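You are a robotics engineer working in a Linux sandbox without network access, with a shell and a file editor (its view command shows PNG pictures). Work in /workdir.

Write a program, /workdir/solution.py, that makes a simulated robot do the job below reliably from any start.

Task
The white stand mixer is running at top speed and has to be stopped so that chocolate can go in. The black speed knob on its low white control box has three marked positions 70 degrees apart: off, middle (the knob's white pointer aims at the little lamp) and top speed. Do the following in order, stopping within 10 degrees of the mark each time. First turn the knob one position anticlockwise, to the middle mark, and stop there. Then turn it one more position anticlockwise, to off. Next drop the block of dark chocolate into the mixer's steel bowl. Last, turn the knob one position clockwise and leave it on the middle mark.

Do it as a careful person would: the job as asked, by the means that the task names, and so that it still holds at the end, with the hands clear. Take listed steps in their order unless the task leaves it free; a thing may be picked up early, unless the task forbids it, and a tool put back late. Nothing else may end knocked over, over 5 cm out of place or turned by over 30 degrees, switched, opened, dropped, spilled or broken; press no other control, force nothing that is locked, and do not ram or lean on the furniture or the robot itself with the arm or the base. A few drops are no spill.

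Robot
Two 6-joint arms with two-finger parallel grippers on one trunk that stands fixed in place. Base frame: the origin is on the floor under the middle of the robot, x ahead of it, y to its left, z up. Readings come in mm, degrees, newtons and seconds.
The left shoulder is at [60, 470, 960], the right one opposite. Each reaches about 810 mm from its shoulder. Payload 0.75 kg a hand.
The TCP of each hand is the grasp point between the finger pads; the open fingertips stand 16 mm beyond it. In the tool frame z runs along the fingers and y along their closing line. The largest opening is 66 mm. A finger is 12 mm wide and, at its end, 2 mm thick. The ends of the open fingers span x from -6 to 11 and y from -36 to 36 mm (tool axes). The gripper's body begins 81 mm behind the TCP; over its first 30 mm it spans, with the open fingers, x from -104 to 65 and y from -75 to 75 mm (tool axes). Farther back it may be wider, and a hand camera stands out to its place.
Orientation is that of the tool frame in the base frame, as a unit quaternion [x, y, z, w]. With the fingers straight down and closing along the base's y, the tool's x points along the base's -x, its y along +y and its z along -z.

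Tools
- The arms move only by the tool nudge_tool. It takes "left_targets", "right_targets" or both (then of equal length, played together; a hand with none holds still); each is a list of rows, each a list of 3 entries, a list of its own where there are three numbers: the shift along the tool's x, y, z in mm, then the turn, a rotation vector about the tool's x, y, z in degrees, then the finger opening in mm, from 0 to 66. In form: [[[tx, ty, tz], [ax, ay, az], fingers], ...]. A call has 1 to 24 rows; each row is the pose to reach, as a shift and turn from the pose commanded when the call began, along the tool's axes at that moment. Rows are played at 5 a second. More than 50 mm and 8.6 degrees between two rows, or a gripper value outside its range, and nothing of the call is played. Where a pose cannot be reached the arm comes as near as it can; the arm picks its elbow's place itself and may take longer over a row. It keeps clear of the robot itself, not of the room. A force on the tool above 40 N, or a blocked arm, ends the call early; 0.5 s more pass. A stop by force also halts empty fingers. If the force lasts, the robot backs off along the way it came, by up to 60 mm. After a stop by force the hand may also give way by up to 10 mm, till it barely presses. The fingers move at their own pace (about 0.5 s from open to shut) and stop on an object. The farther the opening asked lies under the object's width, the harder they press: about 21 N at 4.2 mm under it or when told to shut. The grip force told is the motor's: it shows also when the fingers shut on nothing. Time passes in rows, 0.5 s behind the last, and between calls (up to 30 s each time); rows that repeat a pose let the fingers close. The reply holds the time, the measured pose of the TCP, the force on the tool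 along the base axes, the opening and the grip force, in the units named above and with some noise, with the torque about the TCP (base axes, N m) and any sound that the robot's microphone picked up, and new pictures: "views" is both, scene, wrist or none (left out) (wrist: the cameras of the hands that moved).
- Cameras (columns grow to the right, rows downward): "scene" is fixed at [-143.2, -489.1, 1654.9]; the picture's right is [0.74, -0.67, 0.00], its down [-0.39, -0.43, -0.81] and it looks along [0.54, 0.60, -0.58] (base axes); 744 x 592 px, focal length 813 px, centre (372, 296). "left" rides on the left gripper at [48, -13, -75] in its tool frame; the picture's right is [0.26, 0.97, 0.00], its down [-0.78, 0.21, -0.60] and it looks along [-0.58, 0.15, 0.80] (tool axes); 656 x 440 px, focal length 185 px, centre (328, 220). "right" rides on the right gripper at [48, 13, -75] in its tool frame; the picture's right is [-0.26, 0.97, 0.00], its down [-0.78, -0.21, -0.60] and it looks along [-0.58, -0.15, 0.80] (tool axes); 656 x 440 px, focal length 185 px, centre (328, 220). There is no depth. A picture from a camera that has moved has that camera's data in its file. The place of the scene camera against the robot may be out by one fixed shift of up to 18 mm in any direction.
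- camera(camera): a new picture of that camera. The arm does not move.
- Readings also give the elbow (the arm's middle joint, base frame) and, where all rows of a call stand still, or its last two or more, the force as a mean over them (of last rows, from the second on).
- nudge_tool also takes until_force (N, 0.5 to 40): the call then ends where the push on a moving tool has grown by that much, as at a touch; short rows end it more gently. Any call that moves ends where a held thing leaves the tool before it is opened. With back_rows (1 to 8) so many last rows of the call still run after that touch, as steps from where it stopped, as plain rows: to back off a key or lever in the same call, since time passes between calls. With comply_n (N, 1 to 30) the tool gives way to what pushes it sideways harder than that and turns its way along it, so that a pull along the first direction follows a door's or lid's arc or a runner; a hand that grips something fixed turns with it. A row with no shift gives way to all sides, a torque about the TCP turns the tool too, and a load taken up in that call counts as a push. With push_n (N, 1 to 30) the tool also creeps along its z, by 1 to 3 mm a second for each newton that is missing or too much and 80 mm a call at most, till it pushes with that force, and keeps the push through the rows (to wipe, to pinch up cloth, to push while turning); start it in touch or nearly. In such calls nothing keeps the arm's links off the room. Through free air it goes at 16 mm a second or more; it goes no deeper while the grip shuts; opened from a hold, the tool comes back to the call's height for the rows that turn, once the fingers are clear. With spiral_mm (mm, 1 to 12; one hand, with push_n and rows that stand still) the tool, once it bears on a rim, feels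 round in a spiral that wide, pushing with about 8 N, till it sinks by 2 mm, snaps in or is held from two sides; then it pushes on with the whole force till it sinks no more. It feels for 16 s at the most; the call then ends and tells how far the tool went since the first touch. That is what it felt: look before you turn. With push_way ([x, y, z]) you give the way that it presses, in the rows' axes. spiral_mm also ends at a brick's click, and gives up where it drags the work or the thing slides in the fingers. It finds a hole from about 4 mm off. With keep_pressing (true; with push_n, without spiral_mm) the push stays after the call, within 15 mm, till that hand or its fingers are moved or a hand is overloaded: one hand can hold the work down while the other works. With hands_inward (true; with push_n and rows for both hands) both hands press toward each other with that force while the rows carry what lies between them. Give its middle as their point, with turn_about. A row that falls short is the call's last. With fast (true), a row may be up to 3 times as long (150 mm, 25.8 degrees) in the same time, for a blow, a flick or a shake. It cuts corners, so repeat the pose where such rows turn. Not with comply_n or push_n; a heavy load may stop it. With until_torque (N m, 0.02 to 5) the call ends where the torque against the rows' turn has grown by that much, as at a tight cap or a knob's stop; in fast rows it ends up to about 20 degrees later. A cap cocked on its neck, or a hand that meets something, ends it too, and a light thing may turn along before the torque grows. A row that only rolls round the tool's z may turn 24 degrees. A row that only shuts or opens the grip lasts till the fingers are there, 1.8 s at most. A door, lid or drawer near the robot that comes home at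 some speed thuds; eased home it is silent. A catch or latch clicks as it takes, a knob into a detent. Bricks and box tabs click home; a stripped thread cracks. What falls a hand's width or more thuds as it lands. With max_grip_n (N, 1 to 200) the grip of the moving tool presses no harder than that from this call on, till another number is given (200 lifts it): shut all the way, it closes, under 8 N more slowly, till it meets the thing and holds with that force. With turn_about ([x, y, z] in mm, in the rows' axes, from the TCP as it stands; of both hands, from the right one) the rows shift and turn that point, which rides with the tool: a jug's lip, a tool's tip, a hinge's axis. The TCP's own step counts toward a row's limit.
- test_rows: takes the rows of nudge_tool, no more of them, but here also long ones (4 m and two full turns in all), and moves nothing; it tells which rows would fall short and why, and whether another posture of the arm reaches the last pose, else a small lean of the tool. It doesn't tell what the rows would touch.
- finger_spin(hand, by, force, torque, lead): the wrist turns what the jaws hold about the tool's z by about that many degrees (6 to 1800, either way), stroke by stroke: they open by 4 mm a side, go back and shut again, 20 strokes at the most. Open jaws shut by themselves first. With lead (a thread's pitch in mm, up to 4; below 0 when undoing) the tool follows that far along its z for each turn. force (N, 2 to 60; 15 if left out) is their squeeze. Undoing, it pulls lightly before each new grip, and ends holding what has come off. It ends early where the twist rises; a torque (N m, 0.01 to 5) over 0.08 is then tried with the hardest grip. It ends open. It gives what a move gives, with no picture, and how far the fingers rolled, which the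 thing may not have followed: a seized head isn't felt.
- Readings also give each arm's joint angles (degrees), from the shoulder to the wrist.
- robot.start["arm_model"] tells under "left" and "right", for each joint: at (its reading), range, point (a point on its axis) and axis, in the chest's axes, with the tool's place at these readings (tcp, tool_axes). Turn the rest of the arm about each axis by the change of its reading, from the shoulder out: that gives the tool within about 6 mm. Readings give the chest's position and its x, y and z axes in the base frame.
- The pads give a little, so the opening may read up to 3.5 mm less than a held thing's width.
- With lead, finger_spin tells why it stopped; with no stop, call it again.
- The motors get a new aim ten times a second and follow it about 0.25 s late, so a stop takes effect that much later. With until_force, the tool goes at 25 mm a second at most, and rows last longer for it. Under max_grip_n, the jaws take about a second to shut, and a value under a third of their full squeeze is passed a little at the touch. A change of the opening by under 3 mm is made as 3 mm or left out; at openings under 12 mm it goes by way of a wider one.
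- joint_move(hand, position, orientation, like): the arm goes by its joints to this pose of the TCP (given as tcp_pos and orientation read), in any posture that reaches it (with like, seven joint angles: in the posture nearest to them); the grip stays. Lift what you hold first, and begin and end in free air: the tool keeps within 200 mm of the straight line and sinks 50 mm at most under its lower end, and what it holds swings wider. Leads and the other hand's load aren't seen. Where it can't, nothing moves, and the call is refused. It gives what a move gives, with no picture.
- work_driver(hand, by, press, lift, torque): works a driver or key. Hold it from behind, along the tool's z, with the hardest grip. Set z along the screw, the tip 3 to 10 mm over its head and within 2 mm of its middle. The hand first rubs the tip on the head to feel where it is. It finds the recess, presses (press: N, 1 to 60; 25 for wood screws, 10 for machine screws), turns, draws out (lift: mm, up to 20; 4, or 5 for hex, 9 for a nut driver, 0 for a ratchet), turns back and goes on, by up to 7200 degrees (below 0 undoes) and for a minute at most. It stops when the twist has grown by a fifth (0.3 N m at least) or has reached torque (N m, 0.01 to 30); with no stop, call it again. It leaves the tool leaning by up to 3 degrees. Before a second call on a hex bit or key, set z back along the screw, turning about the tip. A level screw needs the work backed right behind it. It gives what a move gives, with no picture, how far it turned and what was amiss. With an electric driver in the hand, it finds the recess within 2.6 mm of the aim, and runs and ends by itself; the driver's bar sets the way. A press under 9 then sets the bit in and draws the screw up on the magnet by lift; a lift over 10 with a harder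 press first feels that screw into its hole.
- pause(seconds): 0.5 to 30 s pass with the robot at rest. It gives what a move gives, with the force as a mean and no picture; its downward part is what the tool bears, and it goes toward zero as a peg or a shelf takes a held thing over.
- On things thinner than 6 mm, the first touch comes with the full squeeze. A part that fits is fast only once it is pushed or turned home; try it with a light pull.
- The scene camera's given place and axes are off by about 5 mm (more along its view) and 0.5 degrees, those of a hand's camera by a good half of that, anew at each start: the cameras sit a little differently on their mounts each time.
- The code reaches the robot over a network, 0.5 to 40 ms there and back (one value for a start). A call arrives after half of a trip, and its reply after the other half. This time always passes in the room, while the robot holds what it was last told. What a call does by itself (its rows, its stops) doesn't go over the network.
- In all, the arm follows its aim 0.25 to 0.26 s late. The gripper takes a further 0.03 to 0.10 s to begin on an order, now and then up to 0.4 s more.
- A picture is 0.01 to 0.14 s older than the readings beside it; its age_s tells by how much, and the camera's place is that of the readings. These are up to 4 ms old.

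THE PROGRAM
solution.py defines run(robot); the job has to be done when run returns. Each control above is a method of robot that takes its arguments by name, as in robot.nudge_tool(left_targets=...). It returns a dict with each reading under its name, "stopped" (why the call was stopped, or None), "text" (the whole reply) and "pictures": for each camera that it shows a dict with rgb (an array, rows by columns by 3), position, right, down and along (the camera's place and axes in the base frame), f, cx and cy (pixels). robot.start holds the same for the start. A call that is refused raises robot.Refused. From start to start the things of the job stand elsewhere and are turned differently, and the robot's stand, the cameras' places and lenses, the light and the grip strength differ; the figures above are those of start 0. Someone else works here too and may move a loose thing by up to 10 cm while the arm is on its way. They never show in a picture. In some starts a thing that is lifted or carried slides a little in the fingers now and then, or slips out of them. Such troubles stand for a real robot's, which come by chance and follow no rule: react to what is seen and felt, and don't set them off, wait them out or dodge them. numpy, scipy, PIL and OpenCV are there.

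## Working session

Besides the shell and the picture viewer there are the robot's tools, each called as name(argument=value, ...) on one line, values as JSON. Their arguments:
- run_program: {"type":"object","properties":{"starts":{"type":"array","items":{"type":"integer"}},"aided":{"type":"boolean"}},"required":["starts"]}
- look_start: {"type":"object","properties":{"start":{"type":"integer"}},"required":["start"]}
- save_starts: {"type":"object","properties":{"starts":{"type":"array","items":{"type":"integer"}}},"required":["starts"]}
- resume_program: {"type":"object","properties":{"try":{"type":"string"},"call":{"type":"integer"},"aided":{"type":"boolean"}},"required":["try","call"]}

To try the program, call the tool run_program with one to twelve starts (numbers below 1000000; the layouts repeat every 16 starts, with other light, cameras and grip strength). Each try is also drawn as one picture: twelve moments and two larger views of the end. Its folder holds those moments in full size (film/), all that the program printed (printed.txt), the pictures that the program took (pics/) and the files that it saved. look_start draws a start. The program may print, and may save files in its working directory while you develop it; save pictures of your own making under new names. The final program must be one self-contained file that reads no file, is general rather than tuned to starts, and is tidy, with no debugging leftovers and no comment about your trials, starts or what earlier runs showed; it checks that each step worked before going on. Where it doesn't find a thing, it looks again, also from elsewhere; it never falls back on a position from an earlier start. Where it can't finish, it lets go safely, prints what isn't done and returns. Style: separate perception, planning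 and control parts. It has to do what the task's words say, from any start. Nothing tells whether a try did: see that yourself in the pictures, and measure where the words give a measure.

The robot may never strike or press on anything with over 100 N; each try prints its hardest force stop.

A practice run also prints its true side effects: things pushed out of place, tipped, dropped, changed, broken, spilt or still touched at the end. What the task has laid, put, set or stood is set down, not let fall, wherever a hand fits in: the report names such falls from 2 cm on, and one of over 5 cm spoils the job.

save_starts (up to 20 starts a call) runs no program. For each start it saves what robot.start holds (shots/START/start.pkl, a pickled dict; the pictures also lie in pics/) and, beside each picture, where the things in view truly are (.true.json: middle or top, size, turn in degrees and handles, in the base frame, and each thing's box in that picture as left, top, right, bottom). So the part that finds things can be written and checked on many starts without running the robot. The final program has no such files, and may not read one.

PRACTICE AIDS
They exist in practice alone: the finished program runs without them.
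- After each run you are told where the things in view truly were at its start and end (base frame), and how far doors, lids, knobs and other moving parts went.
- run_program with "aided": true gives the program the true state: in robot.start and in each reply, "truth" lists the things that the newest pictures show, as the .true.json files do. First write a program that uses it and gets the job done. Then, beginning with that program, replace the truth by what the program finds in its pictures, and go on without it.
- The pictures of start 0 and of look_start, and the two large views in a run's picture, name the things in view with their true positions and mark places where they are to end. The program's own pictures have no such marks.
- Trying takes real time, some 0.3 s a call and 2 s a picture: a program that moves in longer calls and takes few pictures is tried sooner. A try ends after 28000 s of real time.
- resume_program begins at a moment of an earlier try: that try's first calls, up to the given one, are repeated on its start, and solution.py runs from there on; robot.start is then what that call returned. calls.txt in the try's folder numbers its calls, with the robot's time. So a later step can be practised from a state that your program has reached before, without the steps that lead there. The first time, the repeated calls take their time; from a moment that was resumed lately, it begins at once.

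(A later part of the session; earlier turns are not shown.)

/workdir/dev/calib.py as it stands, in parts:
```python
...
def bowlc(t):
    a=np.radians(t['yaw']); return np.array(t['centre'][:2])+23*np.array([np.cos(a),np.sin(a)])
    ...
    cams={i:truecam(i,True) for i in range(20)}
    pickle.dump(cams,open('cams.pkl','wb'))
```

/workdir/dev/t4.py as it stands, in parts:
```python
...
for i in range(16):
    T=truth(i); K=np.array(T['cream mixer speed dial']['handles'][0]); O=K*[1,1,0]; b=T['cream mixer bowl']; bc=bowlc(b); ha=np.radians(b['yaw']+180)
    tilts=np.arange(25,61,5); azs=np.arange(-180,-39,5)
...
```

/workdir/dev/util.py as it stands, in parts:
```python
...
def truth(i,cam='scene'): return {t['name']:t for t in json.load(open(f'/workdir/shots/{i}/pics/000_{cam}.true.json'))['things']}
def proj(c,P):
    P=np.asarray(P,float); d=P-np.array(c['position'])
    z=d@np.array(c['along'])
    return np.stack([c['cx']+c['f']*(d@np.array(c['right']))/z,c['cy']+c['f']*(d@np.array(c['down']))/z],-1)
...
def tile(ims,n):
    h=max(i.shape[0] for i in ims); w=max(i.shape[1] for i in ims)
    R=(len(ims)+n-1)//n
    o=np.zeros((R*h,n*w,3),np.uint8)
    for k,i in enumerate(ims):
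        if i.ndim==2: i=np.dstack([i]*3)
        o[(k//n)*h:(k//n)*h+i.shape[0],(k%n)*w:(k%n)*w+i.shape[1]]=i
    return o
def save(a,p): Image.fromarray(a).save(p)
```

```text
t 5.6 cmd [ 300. -420. 1180.] err [ 1.7 -3.7 -2.6] [ 0.5  0.7 -0.2] F [8.9, -0.4, 9.5] [-0.1, 0.14, -0.01] w 66.0 0.1 q [-15.4, -30.5, 0.0, 102.6, 33.1, 94.6, -63.4] None []
t 7.7 cmd [ 340. -195. 1122.] err [-0.7 -2.4  1.3] [ 0.4 -0.2  0. ] F [-11.3, -11.8, -12.2] [0.33, -0.14, 0.08] w 66.0 0.0 q [44.2, 7.4, 0.0, 68.5, 0.2, 103.7, -0.8] None []
t 9.7 cmd [ 420. -165. 1132.] err [ 3.3  1.2 -9.5] [-0.6  1.2 -0.1] F [15.5, 10.8, 8.4] [-0.32, 0.23, 0.05] w 66.0 0.0 q [33.8, 6.8, 0.0, 74.2, 15.6, 74.6, -31.8] None []
t 11.2 cmd [ 380. -145. 1072.] err [ 2.8  0.6 -8.4] [-0.7  1.4  0.1] F [12.6, 10.7, 4.8] [-0.19, 0.3, 0.02] w 66.0 0.1 q [45.1, -1.9, 0.0, 98.0, 0.4, 50.3, 0.0] None []
t 12.6 cmd [ 433.6 -111.4  993.3] err [-1.3  0.9  5.4] [ 0.4 -0.4  0.2] F [-0.1, 0.7, 5.9] [-0.36, 0.18, 0.08] w 66.0 0.1 q [43.6, 8.7, 0.0, 100.2, 2.1, 30.7, -3.1] None []
t 14.3 cmd [ 458.4 -118.5  985.6] err [-2.3 -0.3  1.6] [ 0.2 -0.   0.2] F [-14.6, -7.7, -2.5] [-0.03, -0.35, -0.17] w 66.0 0.0 q [31.9, 16.5, 0.0, 91.1, 37.0, 47.3, -62.9] None []
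t 15.9 cmd [ 478.6 -123.7  981.5] err [-2.2 -0.3  0.5] [ 0.   0.1 -0.1] F [-18.8, -6.5, -2.1] [-0.07, -0.26, -0.24] w 66.0 0.1 q [25.1, 28.5, 0.0, 75.4, 46.8, 69.5, -89.3] None []
t 17.8 cmd [ 442.8 -133.3 1008.6] err [  1.9   0.3 -12.1] [-0.3  1.5  0.2] F [15.5, 9.3, 0.1] [-0.05, 0.33, 0.2] w 66.0 0.0 q [33.4, 11.0, 0.0, 96.7, 30.9, 42.4, -48.9] None []
t 19.0 cmd [ 457.8 -101.2  966.5] err [-3.2 -3.1  1. ] [0.2 0.4 0. ] F [-12.5, -9.9, 0.3] [-0.22, 0.24, 0.18] w 66.0 0.0 q [36.0, 16.8, 0.0, 94.7, 31.9, 36.9, -49.2] None []
t 20.3 cmd [ 437.4 -144.9 1023.9] err [  0.9   2.8 -10.9] [-0.1  1.2  0.4] F [13.6, 10.9, -0.1] [0.21, -0.21, -0.17] w 66.0 0.0 q [32.8, 8.1, 0.0, 97.6, 30.4, 44.2, -48.6] None []
t 21.7 cmd [ 440.  -85. 1097.] err [  0.5  -1.8 -17.1] [-1.2  2.   0.1] F [0.4, -1.2, -5.9] [-0.28, 0.17, 0.29] w 66.0 0.0 q [37.0, 7.7, 0.0, 91.7, 39.0, 38.1, -49.4] None []
t 23.7 cmd [ 360. -185. 1102.] err [  2.4   0.6 -11. ] [-0.7  1.3 -0. ] F [0.4, -1.1, -7.6] [0.26, -0.13, 0.03] w 66.0 0.0 q [42.9, -1.3, 0.0, 87.6, 1.0, 75.1, -2.1] None []
t 26.7 cmd [ 366.  -96. 1058.] err [ 0.8 -2.3  1.5] [ 0.2  0.1 -0.4] F [-12.5, -16.3, -8.9] [0.34, -0.13, 0.0] w 66.0 0.1 q [50.4, 26.5, 0.0, 52.5, 0.2, 100.9, -67.2] None []
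t 28.2 cmd [366. -96. 973.] err [1.5 0.2 0.1] [-0.   0.2 -0.3] F [6.2, 7.1, 5.7] [-0.15, 0.31, -0.01] w 66.0 0.0 q [50.5, 26.3, 0.0, 69.4, 0.1, 84.4, -67.3] None []
```

```bash
cd /workdir
cd dev; python3 -c "
from util import *
ims=[]
for s in (8,12):
    L=pickle.load(open(f'../runs/004_start{s}/log.pkl','rb'))
    P=[o['pictures']['right']['rgb'] for n,k,o in L[1:] if 'right' in o['pictures']]
    ims+=[P[i] for i in (1,3,4,5,9,11)]
save(tile(ims,3),'a.png')
"
```

```text
(no output)
```

View /workdir/dev/a.png

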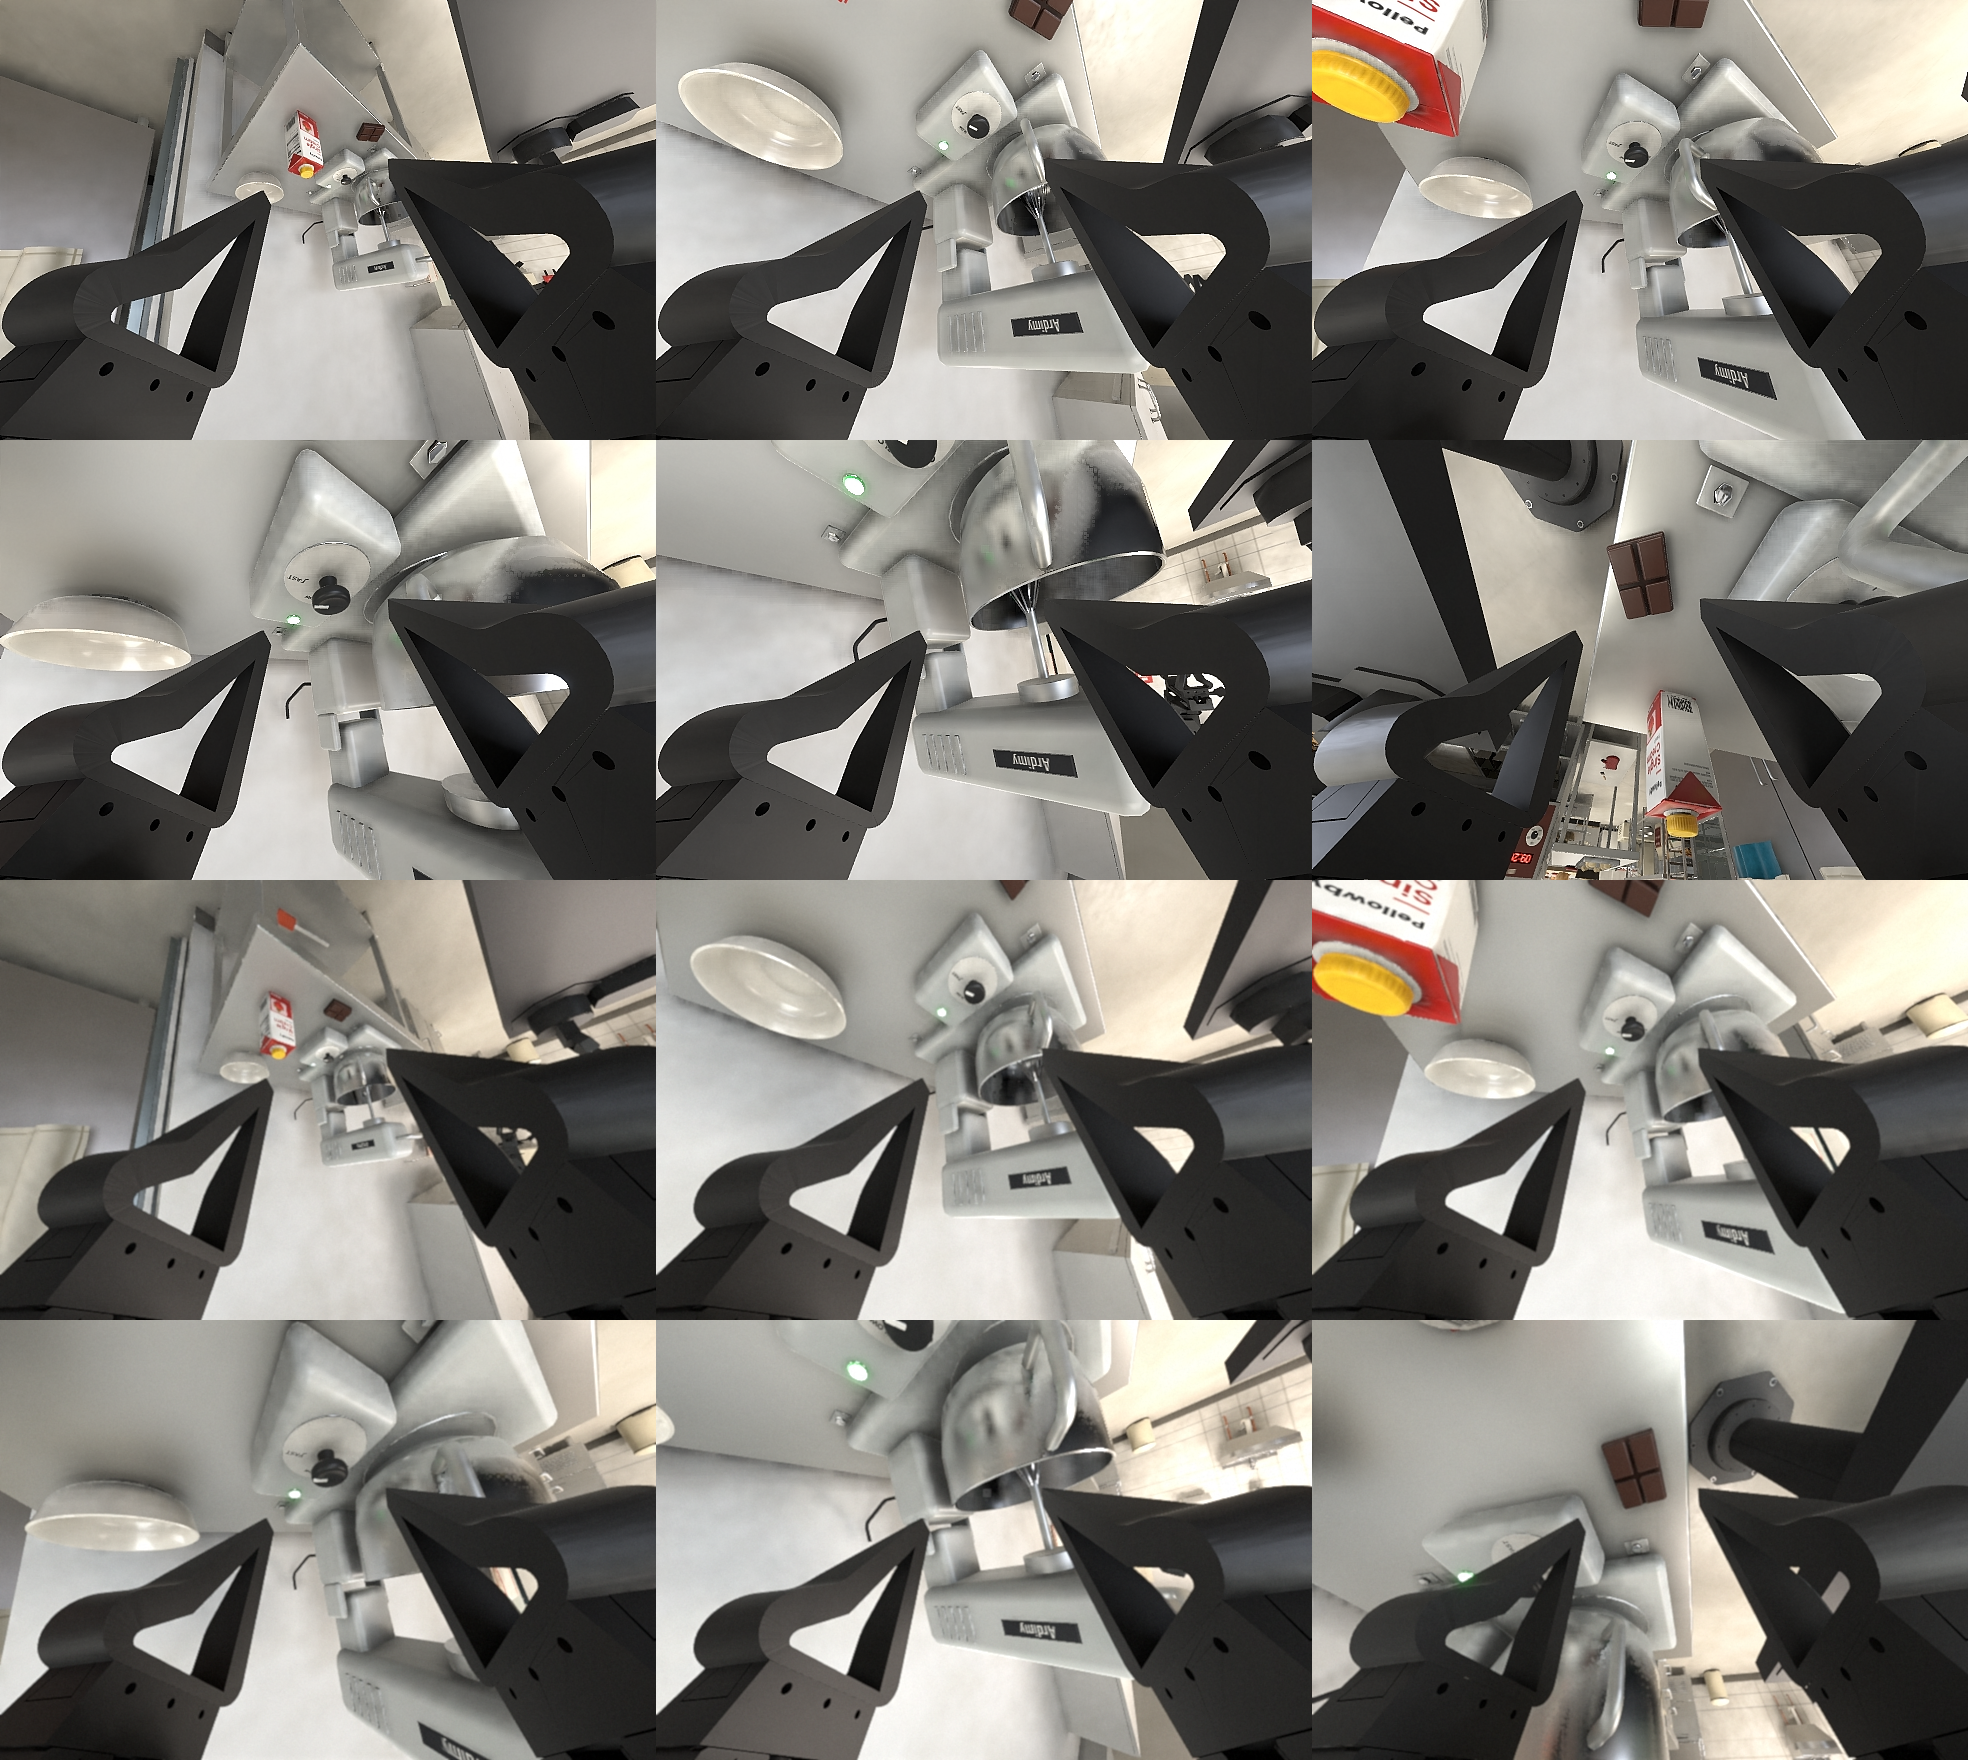

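```bash
cd /workdir/dev; cat > t5.py <<'E'
from calib import *
cams=pickle.load(open('cams.pkl','rb'))
def rect(i,O,U,V,ur,vr,s=3):
    c=cams[i]
    u,v=np.meshgrid(np.arange(ur[0],ur[1],1/s),np.arange(vr[1],vr[0],-1/s))
    p=proj(c,np.array(O)+u[...,None]*U+v[...,None]*V)-0.5
    im=cv2.remap(c['rgb'],p[...,0].astype('f4'),p[...,1].astype('f4'),cv2.INTER_CUBIC)
    for a in range(int(np.ceil(ur[0]/20))*20,ur[1],20):
        x=int((a-ur[0])*s); im[:8,x]=(255,0,0); im[::6,x]=(255,0,0); cv2.putText(im,str(a),(x-10,20),0,.35,(255,255,0))
    for a in range(int(np.ceil(vr[0]/20))*20,vr[1],20):
        y=min(int((vr[1]-a)*s),im.shape[0]-1); im[y,::6]=(255,0,0); cv2.putText(im,str(a),(0,y),0,.35,(255,255,0))
    return im
ims=[]
for i in (1,10,5,0):
    K=np.array(truth(i)['cream mixer speed dial']['centre'])*[1,1,0]
    ims.append(rect(i,K+[0,100,0],np.array([1,0,0]),np.array([0,0,1]),(-50,90),(1110,1240)))
for i in (10,2,8,11):
    b=truth(i)['cream mixer bowl']; a=np.radians(b['yaw']+180)
    ims.append(rect(i,np.r_[bowlc(b),0],np.array([np.cos(a),np.sin(a),0]),np.array([0,0,1]),(40,180),(910,1040)))
save(tile(ims,4),'a.png')
E
python3 t5.py
```

```text
(no output)
```

View /workdir/dev/a.png

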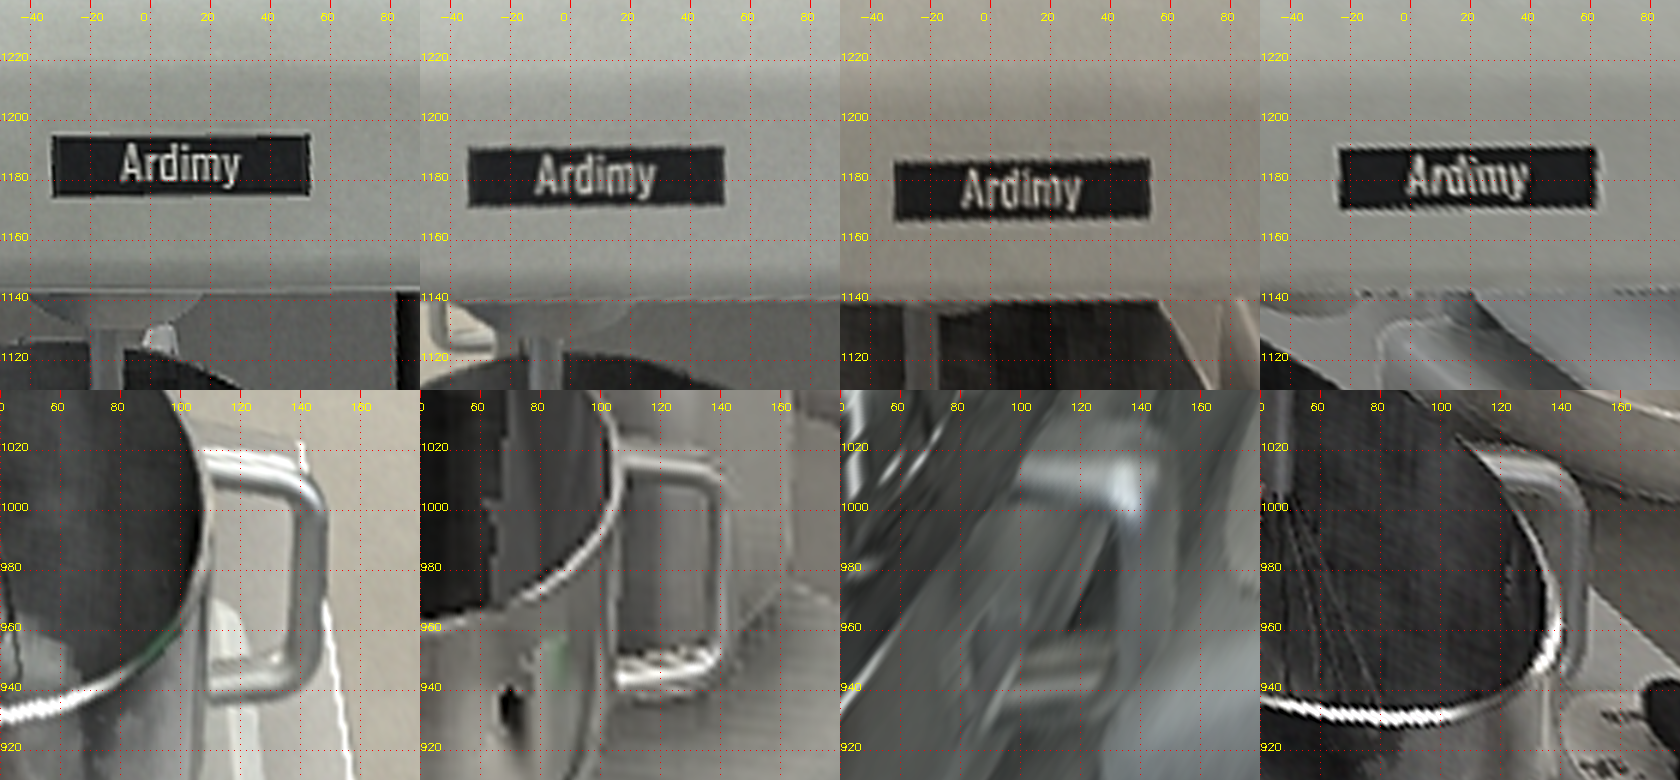

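```bash
cd /workdir && ls -la . dev runs | head -120 && cat solution.py
```

```text
.:
total 36
drwxr-xr-x  7 agent agent 4096 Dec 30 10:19 .
drwxr-xr-x 22 root  root  4096 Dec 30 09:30 ..
drwxr-xr-x  2 agent agent 4096 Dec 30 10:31 dev
drwxr-xr-x  2 agent agent 4096 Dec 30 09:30 pics
drwxr-xr-x 16 agent agent 4096 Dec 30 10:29 runs
drwxr-xr-x 22 agent agent 4096 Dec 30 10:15 shots
-rw-r--r--  1 agent agent 3150 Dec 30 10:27 solution.py
drwxr-xr-x  3 agent agent 4096 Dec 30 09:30 start0

dev:
total 40632
drwxr-xr-x 2 agent agent     4096 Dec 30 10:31 .
drwxr-xr-x 7 agent agent     4096 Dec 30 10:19 ..
-rw-r--r-- 1 agent agent  1060146 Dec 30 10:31 a.png
-rw-r--r-- 1 agent agent  3308356 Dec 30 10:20 b.png
-rw-r--r-- 1 agent agent     2070 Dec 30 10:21 base.py
-rw-r--r-- 1 agent agent     1909 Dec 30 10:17 calib.py
-rw-r--r-- 1 agent agent 26435686 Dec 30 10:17 cams.pkl
-rw-r--r-- 1 agent agent      747 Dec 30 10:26 kin.py
-rw-r--r-- 1 agent agent  3520818 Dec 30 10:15 m0.png
-rw-r--r-- 1 agent agent  3521051 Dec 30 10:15 m1.png
-rw-r--r-- 1 agent agent  3702535 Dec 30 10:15 m2.png
-rw-r--r-- 1 agent agent     1252 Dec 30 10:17 ov.py
-rw-r--r-- 1 agent agent      978 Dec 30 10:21 t1.py
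-rw-r--r-- 1 agent agent     1169 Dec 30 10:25 t2.py
-rw-r--r-- 1 agent agent      702 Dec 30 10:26 t3.py
-rw-r--r-- 1 agent agent     2605 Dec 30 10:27 t4.py
-rw-r--r-- 1 agent agent     1100 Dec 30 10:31 t5.py
-rw-r--r-- 1 agent agent     1303 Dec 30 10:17 util.py

runs:
total 64
drwxr-xr-x 16 agent agent 4096 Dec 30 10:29 .
drwxr-xr-x  7 agent agent 4096 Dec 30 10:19 ..
drwxr-xr-x  4 agent agent 4096 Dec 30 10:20 002_start0
drwxr-xr-x  4 agent agent 4096 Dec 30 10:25 003_start0
drwxr-xr-x  4 agent agent 4096 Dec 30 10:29 004_start1
drwxr-xr-x  4 agent agent 4096 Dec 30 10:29 004_start10
drwxr-xr-x  4 agent agent 4096 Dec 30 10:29 004_start11
drwxr-xr-x  4 agent agent 4096 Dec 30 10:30 004_start12
drwxr-xr-x  4 agent agent 4096 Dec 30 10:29 004_start13
drwxr-xr-x  4 agent agent 4096 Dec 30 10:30 004_start14
drwxr-xr-x  4 agent agent 4096 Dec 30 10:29 004_start15
drwxr-xr-x  4 agent agent 4096 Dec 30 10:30 004_start2
drwxr-xr-x  4 agent agent 4096 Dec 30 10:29 004_start4
drwxr-xr-x  4 agent agent 4096 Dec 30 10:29 004_start5
drwxr-xr-x  4 agent agent 4096 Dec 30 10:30 004_start7
drwxr-xr-x  4 agent agent 4096 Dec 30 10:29 004_start8
import numpy as np, pickle
from scipy.spatial.transform import Rotation as Rot, Slerp
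class Log:
    def __init__(s,robot):
        s.r=robot; s.log=[('start',{},robot.start)]; s.start=robot.start; s.Refused=robot.Refused
    def __getattr__(s,n):
        f=getattr(s.r,n)
        def g(**k):
            o=f(**k); s.log.append((n,k,o)); return o
        return g
    def dump(s): pickle.dump(s.log,open('log.pkl','wb'))
def ori(tilt,az,roll=0):
    t,a=np.radians([tilt,az])
    z=-np.array([np.sin(t)*np.cos(a),np.sin(t)*np.sin(a),np.cos(t)])
    y=np.array([np.sin(a),-np.cos(a),0])
    return np.column_stack([np.cross(y,z),y,z])@Rot.from_euler('z',roll,degrees=True).as_matrix()
class Arm:
    def __init__(s,r,h='right'):
        s.r=r; s.h=h; s.take(r.start); s.cp=s.p.copy(); s.cR=s.R.copy(); s.g=66
    def take(s,o):
        s.o=o; s.p=np.array(o[s.h+'_tcp_pos']); s.R=Rot.from_quat(o[s.h+'_orientation']).as_matrix()
    def rows(s,poses,g=None,**k):
        if g is not None: s.g=g
        rows=[[list(map(float,s.cR.T@(p-s.cp))),list(map(float,Rot.from_matrix(s.cR.T@R).as_rotvec(degrees=True))),float(s.g)] for p,R in poses]
        o=s.r.nudge_tool(**{s.h+'_targets':rows},**k); s.take(o); s.cp,s.cR=np.array(poses[-1][0],float),poses[-1][1]
        print('t %.1f'%o['time'],'cmd',s.cp.round(1),'err',(s.p-s.cp).round(1),Rot.from_matrix(s.R@s.cR.T).as_rotvec(degrees=True).round(1),'F',o[s.h+'_force'],o[s.h+'_moment'],'w',o[s.h+'_grip_width'],o[s.h+'_grip_force'],'q',o[s.h+'_joint angles'],o['stopped'],[l for l in o['text'].split('\n') if not l.startswith(('left_','right_','time','chest','right joints'))])
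        return o
    def go(s,p,R,g=None,step=35,astep=7,hold=1,**k):
        p=np.array(p,float); w=Rot.from_matrix(R@s.cR.T).as_rotvec()
        n=int(max(1,np.ceil(np.linalg.norm(p-s.cp)/step),np.ceil(np.degrees(np.linalg.norm(w))/astep)))
        P=[(s.cp+(p-s.cp)*i/n,Rot.from_rotvec(w*i/n).as_matrix()@s.cR) for i in range(1,n+1)]
        P+=[P[-1]]*hold
        while len(P)>24: s.rows(P[:20],g); P=P[20:]
        return s.rows(P,g,**k)
def run(robot):
    r=Log(robot); a=Arm(r)
    T={t['name']:t for t in robot.start['truth']}
    K=np.array(T['cream mixer speed dial']['handles'][0]); c=T['chocolate block']; C=np.array(c['centre'])
    try:
        a.go([300,-470,1160],ori(0,-180),views='both')
        a.go([300,-420,1180],ori(35,-125),views='wrist')
        a.go(K+[-130,-120,190],ori(0,-135),views='wrist')
        a.go(K+[-50,-90,200],ori(30,-115),views='both')
        a.go(K+[-90,-70,140],ori(35,-135),views='wrist')
        R=ori(40,-135); a.go(K-R[:,2]*80,R,views='wrist')
        R=ori(40,-105); a.go(K-R[:,2]*70,R,views='wrist')
        R=ori(45,-80); a.go(K-R[:,2]*70,R,views='wrist')
        R=ori(40,-115); a.go(K-R[:,2]*100,R); a.go(K-R[:,2]*45,R,views='wrist')
        a.go(K-R[:,2]*120,R)
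        R=ori(55,-115); a.go(K+[-30,-10,165],R,views='both')
        a.go(K+[-110,-110,170],ori(20,-135))
        az=min([c['yaw']+k*180 for k in range(-3,3)],key=lambda x:abs(x+150))
        a.go(C+[0,0,190],ori(0,az),views='wrist')
        a.go(C+[0,0,105],ori(0,az),views='wrist')
    finally: r.dump()
```

```bash
cd /workdir/dev && cat util.py calib.py kin.py t4.py
```

```text
import json,pickle,numpy as np,cv2
from PIL import Image
def start(i): return pickle.load(open(f'/workdir/shots/{i}/start.pkl','rb'))
def truth(i,cam='scene'): return {t['name']:t for t in json.load(open(f'/workdir/shots/{i}/pics/000_{cam}.true.json'))['things']}
def proj(c,P):
    P=np.asarray(P,float); d=P-np.array(c['position'])
    z=d@np.array(c['along'])
    return np.stack([c['cx']+c['f']*(d@np.array(c['right']))/z,c['cy']+c['f']*(d@np.array(c['down']))/z],-1)
def ray(c,uv):
    uv=np.asarray(uv,float)
    d=np.array(c['along'])+((uv[...,0:1]-c['cx'])*np.array(c['right'])+(uv[...,1:2]-c['cy'])*np.array(c['down']))/c['f']
    return d/np.linalg.norm(d,axis=-1,keepdims=True)
def onz(c,uv,z):
    d=ray(c,uv); p=np.array(c['position'])
    return p+d*((z-p[2])/d[...,2:3])
def crop(rgb,cx,cy,w,h,s,interp=cv2.INTER_CUBIC):
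    M=np.array([[s,0,-(cx-w/2)*s],[0,s,-(cy-h/2)*s]],float)
    return cv2.warpAffine(rgb,M,(int(w*s),int(h*s)),flags=interp)
def tile(ims,n):
    h=max(i.shape[0] for i in ims); w=max(i.shape[1] for i in ims)
    R=(len(ims)+n-1)//n
    o=np.zeros((R*h,n*w,3),np.uint8)
    for k,i in enumerate(ims):
        if i.ndim==2: i=np.dstack([i]*3)
        o[(k//n)*h:(k//n)*h+i.shape[0],(k%n)*w:(k%n)*w+i.shape[1]]=i
    return o
def save(a,p): Image.fromarray(a).save(p)
from util import *
from scipy.optimize import least_squares
from scipy.spatial.transform import Rotation as Rot
def boxpts(t):
    c=np.array(t['centre']); s=np.array(t['size'])/2; a=np.radians(t['yaw'])
    R=np.array([[np.cos(a),-np.sin(a),0],[np.sin(a),np.cos(a),0],[0,0,1]])
    return c+np.array([[x,y,z] for x in(-1,1) for y in(-1,1) for z in(-1,1)])*s@R.T
def circ(c,r,z,n=72):
    a=np.linspace(0,2*np.pi,n,endpoint=False)
    return np.stack([c[0]+r*np.cos(a),c[1]+r*np.sin(a),np.full(n,float(z))],1)
def bowlc(t):
    a=np.radians(t['yaw']); return np.array(t['centre'][:2])+23*np.array([np.cos(a),np.sin(a)])
def adj(c,p):
    R=Rot.from_rotvec(p[3:]).as_matrix(); d=dict(c)
    d['position']=np.array(c['position'])+p[:3]
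    for k in('right','down','along'): d[k]=R@np.array(c[k])
    return d
def truecam(i,verbose=False):
    c=start(i)['pictures']['scene']; T=truth(i)
    items=[]
    for n,t in T.items():
        if 'box' not in t: continue
        if n=='chocolate block': P=boxpts(t); P=np.array(t['centre'])+(P-t['centre'])*[.97,.97,.95]
        elif n=='lid': P=np.vstack([circ(t['centre'],13.5,z) for z in t['foot_top_z']])
        elif n.endswith('dial'): P=np.vstack([circ(t['centre'],15,z) for z in (926,937)]+[circ(t['centre'],6,915)])
        else: continue
        items.append((P,np.array(t['box'],float)))
    def res(p):
        d=adj(c,p); r=[]
        for P,b in items:
            uv=proj(d,P); e=np.r_[uv.min(0),uv.max(0)]-b
            ok=(b>1).all() and b[2]<742 and b[3]<590
            r+=list((e[:2]+e[2:])/2/0.5*ok)
        return np.r_[r,p[:3]/10,p[3:]/0.009]
    s=least_squares(res,np.zeros(6),x_scale=[10]*3+[.01]*3,loss='soft_l1')
    if verbose: print(i,s.x[:3].round(1),np.degrees(s.x[3:]).round(2),s.fun[:-6].round(1))
    return adj(c,s.x)
if __name__=='__main__':
    cams={i:truecam(i,True) for i in range(20)}
    pickle.dump(cams,open('cams.pkl','wb'))
import numpy as np
from scipy.spatial.transform import Rotation as Rot
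S=np.array([60,-470,960.]); L1=np.hypot(300,60); L2=300.; L3=199.8; A0=np.arctan2(60,300)
def ik(p,R):
    W=p-L3*R[:,2]-S; yaw=np.arctan2(W[1],W[0]); r=np.hypot(W[0],W[1]); d=np.linalg.norm(W)
    up=np.arctan2(r,W[2])-np.arccos((L1**2+d*d-L2**2)/(2*L1*d))
    bend=np.pi-np.arccos((L1**2+L2**2-d*d)/(2*L1*L2))
    h=np.array([np.cos(yaw),np.sin(yaw),0]); n=np.array([-h[1],h[0],0]); 
    f=h*np.sin(up+bend)+np.array([0,0,1])*np.cos(up+bend)
    a=np.cross(f,R[:,2]); q5=np.arctan2(np.linalg.norm(a),f@R[:,2]); a/=np.linalg.norm(a)
    q4=np.arctan2(np.cross(n,a)@f,n@a); q6=np.arctan2(np.cross(a,R[:,1])@R[:,2],a@R[:,1])
    return np.degrees([yaw,up-A0,bend+A0,q4,q5,q6])
from kin import *
from calib import bowlc
from util import *
from base import ori
def hull(A,B,step=9):
    # A,B: (x0,x1,y0,y1,z)
    A,B=np.array(A,float),np.array(B,float); P=[]
    n=int(abs(A[4]-B[4])/step)+2
    for k,t in enumerate(np.linspace(0,1,n)):
        x0,x1,y0,y1,z=A+(B-A)*t
        xs=np.linspace(x0,x1,int((x1-x0)/step)+2); ys=np.linspace(y0,y1,int(abs(y1-y0)/step)+2)
        for i,x in enumerate(xs):
            for j,y in enumerate(ys):
                if k in(0,n-1) or i in(0,len(xs)-1) or j in(0,len(ys)-1): P.append((x,y,z))
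    return np.array(P)
def hand(w):
    h=w/2
    F=np.vstack([hull((-6,6,h,h+2,16),(-17,33,h,h+20,-50)),hull((-17,33,h,h+20,-50),(-17,25,h,h+25,-81))])
    B=[hull((-17,21,40,75,-81),(-17,21,40,75,-108)),hull((-17,21,-75,-40,-81),(-17,21,-75,-40,-108)),hull((-26,32,-40,40,-81),(-26,32,-40,40,-108)),hull((-106,-26,-22,22,-97),(-106,-26,-22,22,-140),14),hull((32,65,3,25,-70),(32,65,3,25,-92)),hull((-30,30,-32,32,-108),(-30,30,-32,32,-225),16)]
    return np.vstack([F,F*[1,-1,1]]+B)
def box(P,lo,hi):
    d=np.maximum(np.array(lo)-P,P-np.array(hi)); return np.linalg.norm(np.maximum(d,0),axis=-1)+np.minimum(d.max(-1),0)
H=hand(46); print(H.shape)
for i in range(16):
    T=truth(i); K=np.array(T['cream mixer speed dial']['handles'][0]); O=K*[1,1,0]; b=T['cream mixer bowl']; bc=bowlc(b); ha=np.radians(b['yaw']+180)
    tilts=np.arange(25,61,5); azs=np.arange(-180,-39,5)
    out=np.zeros((2,len(tilts),len(azs)))
    for a,t in enumerate(tilts):
        for c,az in enumerate(azs):
            R=ori(t,az); P=K+H@R.T; Q=P-O
            reach=np.linalg.norm(K-L3*R[:,2]-S)
            if reach>596: out[:,a,c]=-99; continue
            r=np.hypot(*(P[:,:2]-bc).T); z=P[:,2]
            rz=np.interp(z,[890,910,940,1025],[65,88,100,104])
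            d=[np.hypot(np.maximum(r-rz,0),np.maximum(z-1025,0))+np.minimum(r-rz,0)*(z<1025),box(Q,[-85,100,1130],[225,210,1235]),box(Q,[-63,-214,860],[-6,-156,996]),box(Q,[125,85,890],[225,210,1130])]
            u=(P[:,:2]-bc)@[np.cos(ha),np.sin(ha)]; v=(P[:,:2]-bc)@[-np.sin(ha),np.cos(ha)]
            hd=box(np.c_[u,v,z],[95,-7,940],[150,7,1014]); ring=box(np.c_[r,0*r,z],[0,-70,940],[150,70,1014])
            m=min(x.min() for x in d); out[0,a,c]=min(m,hd.min()); out[1,a,c]=min(m,ring.min())
    s='%2d K%s bowl%s h%4d'%(i,K[:2],(bc-K[:2]).round(),(b['yaw']+360)%360-180)
    for k,n in((0,15),(0,8),(1,15),(1,8)):
        W=np.lib.stride_tricks.sliding_window_view(out[k],n,axis=1).min(-1); a,c=np.unravel_index(W.argmax(),W.shape)
        s+=' | %3.0f t%d az%d'%(W.max(),tilts[a],azs[c])
    print(s)
```

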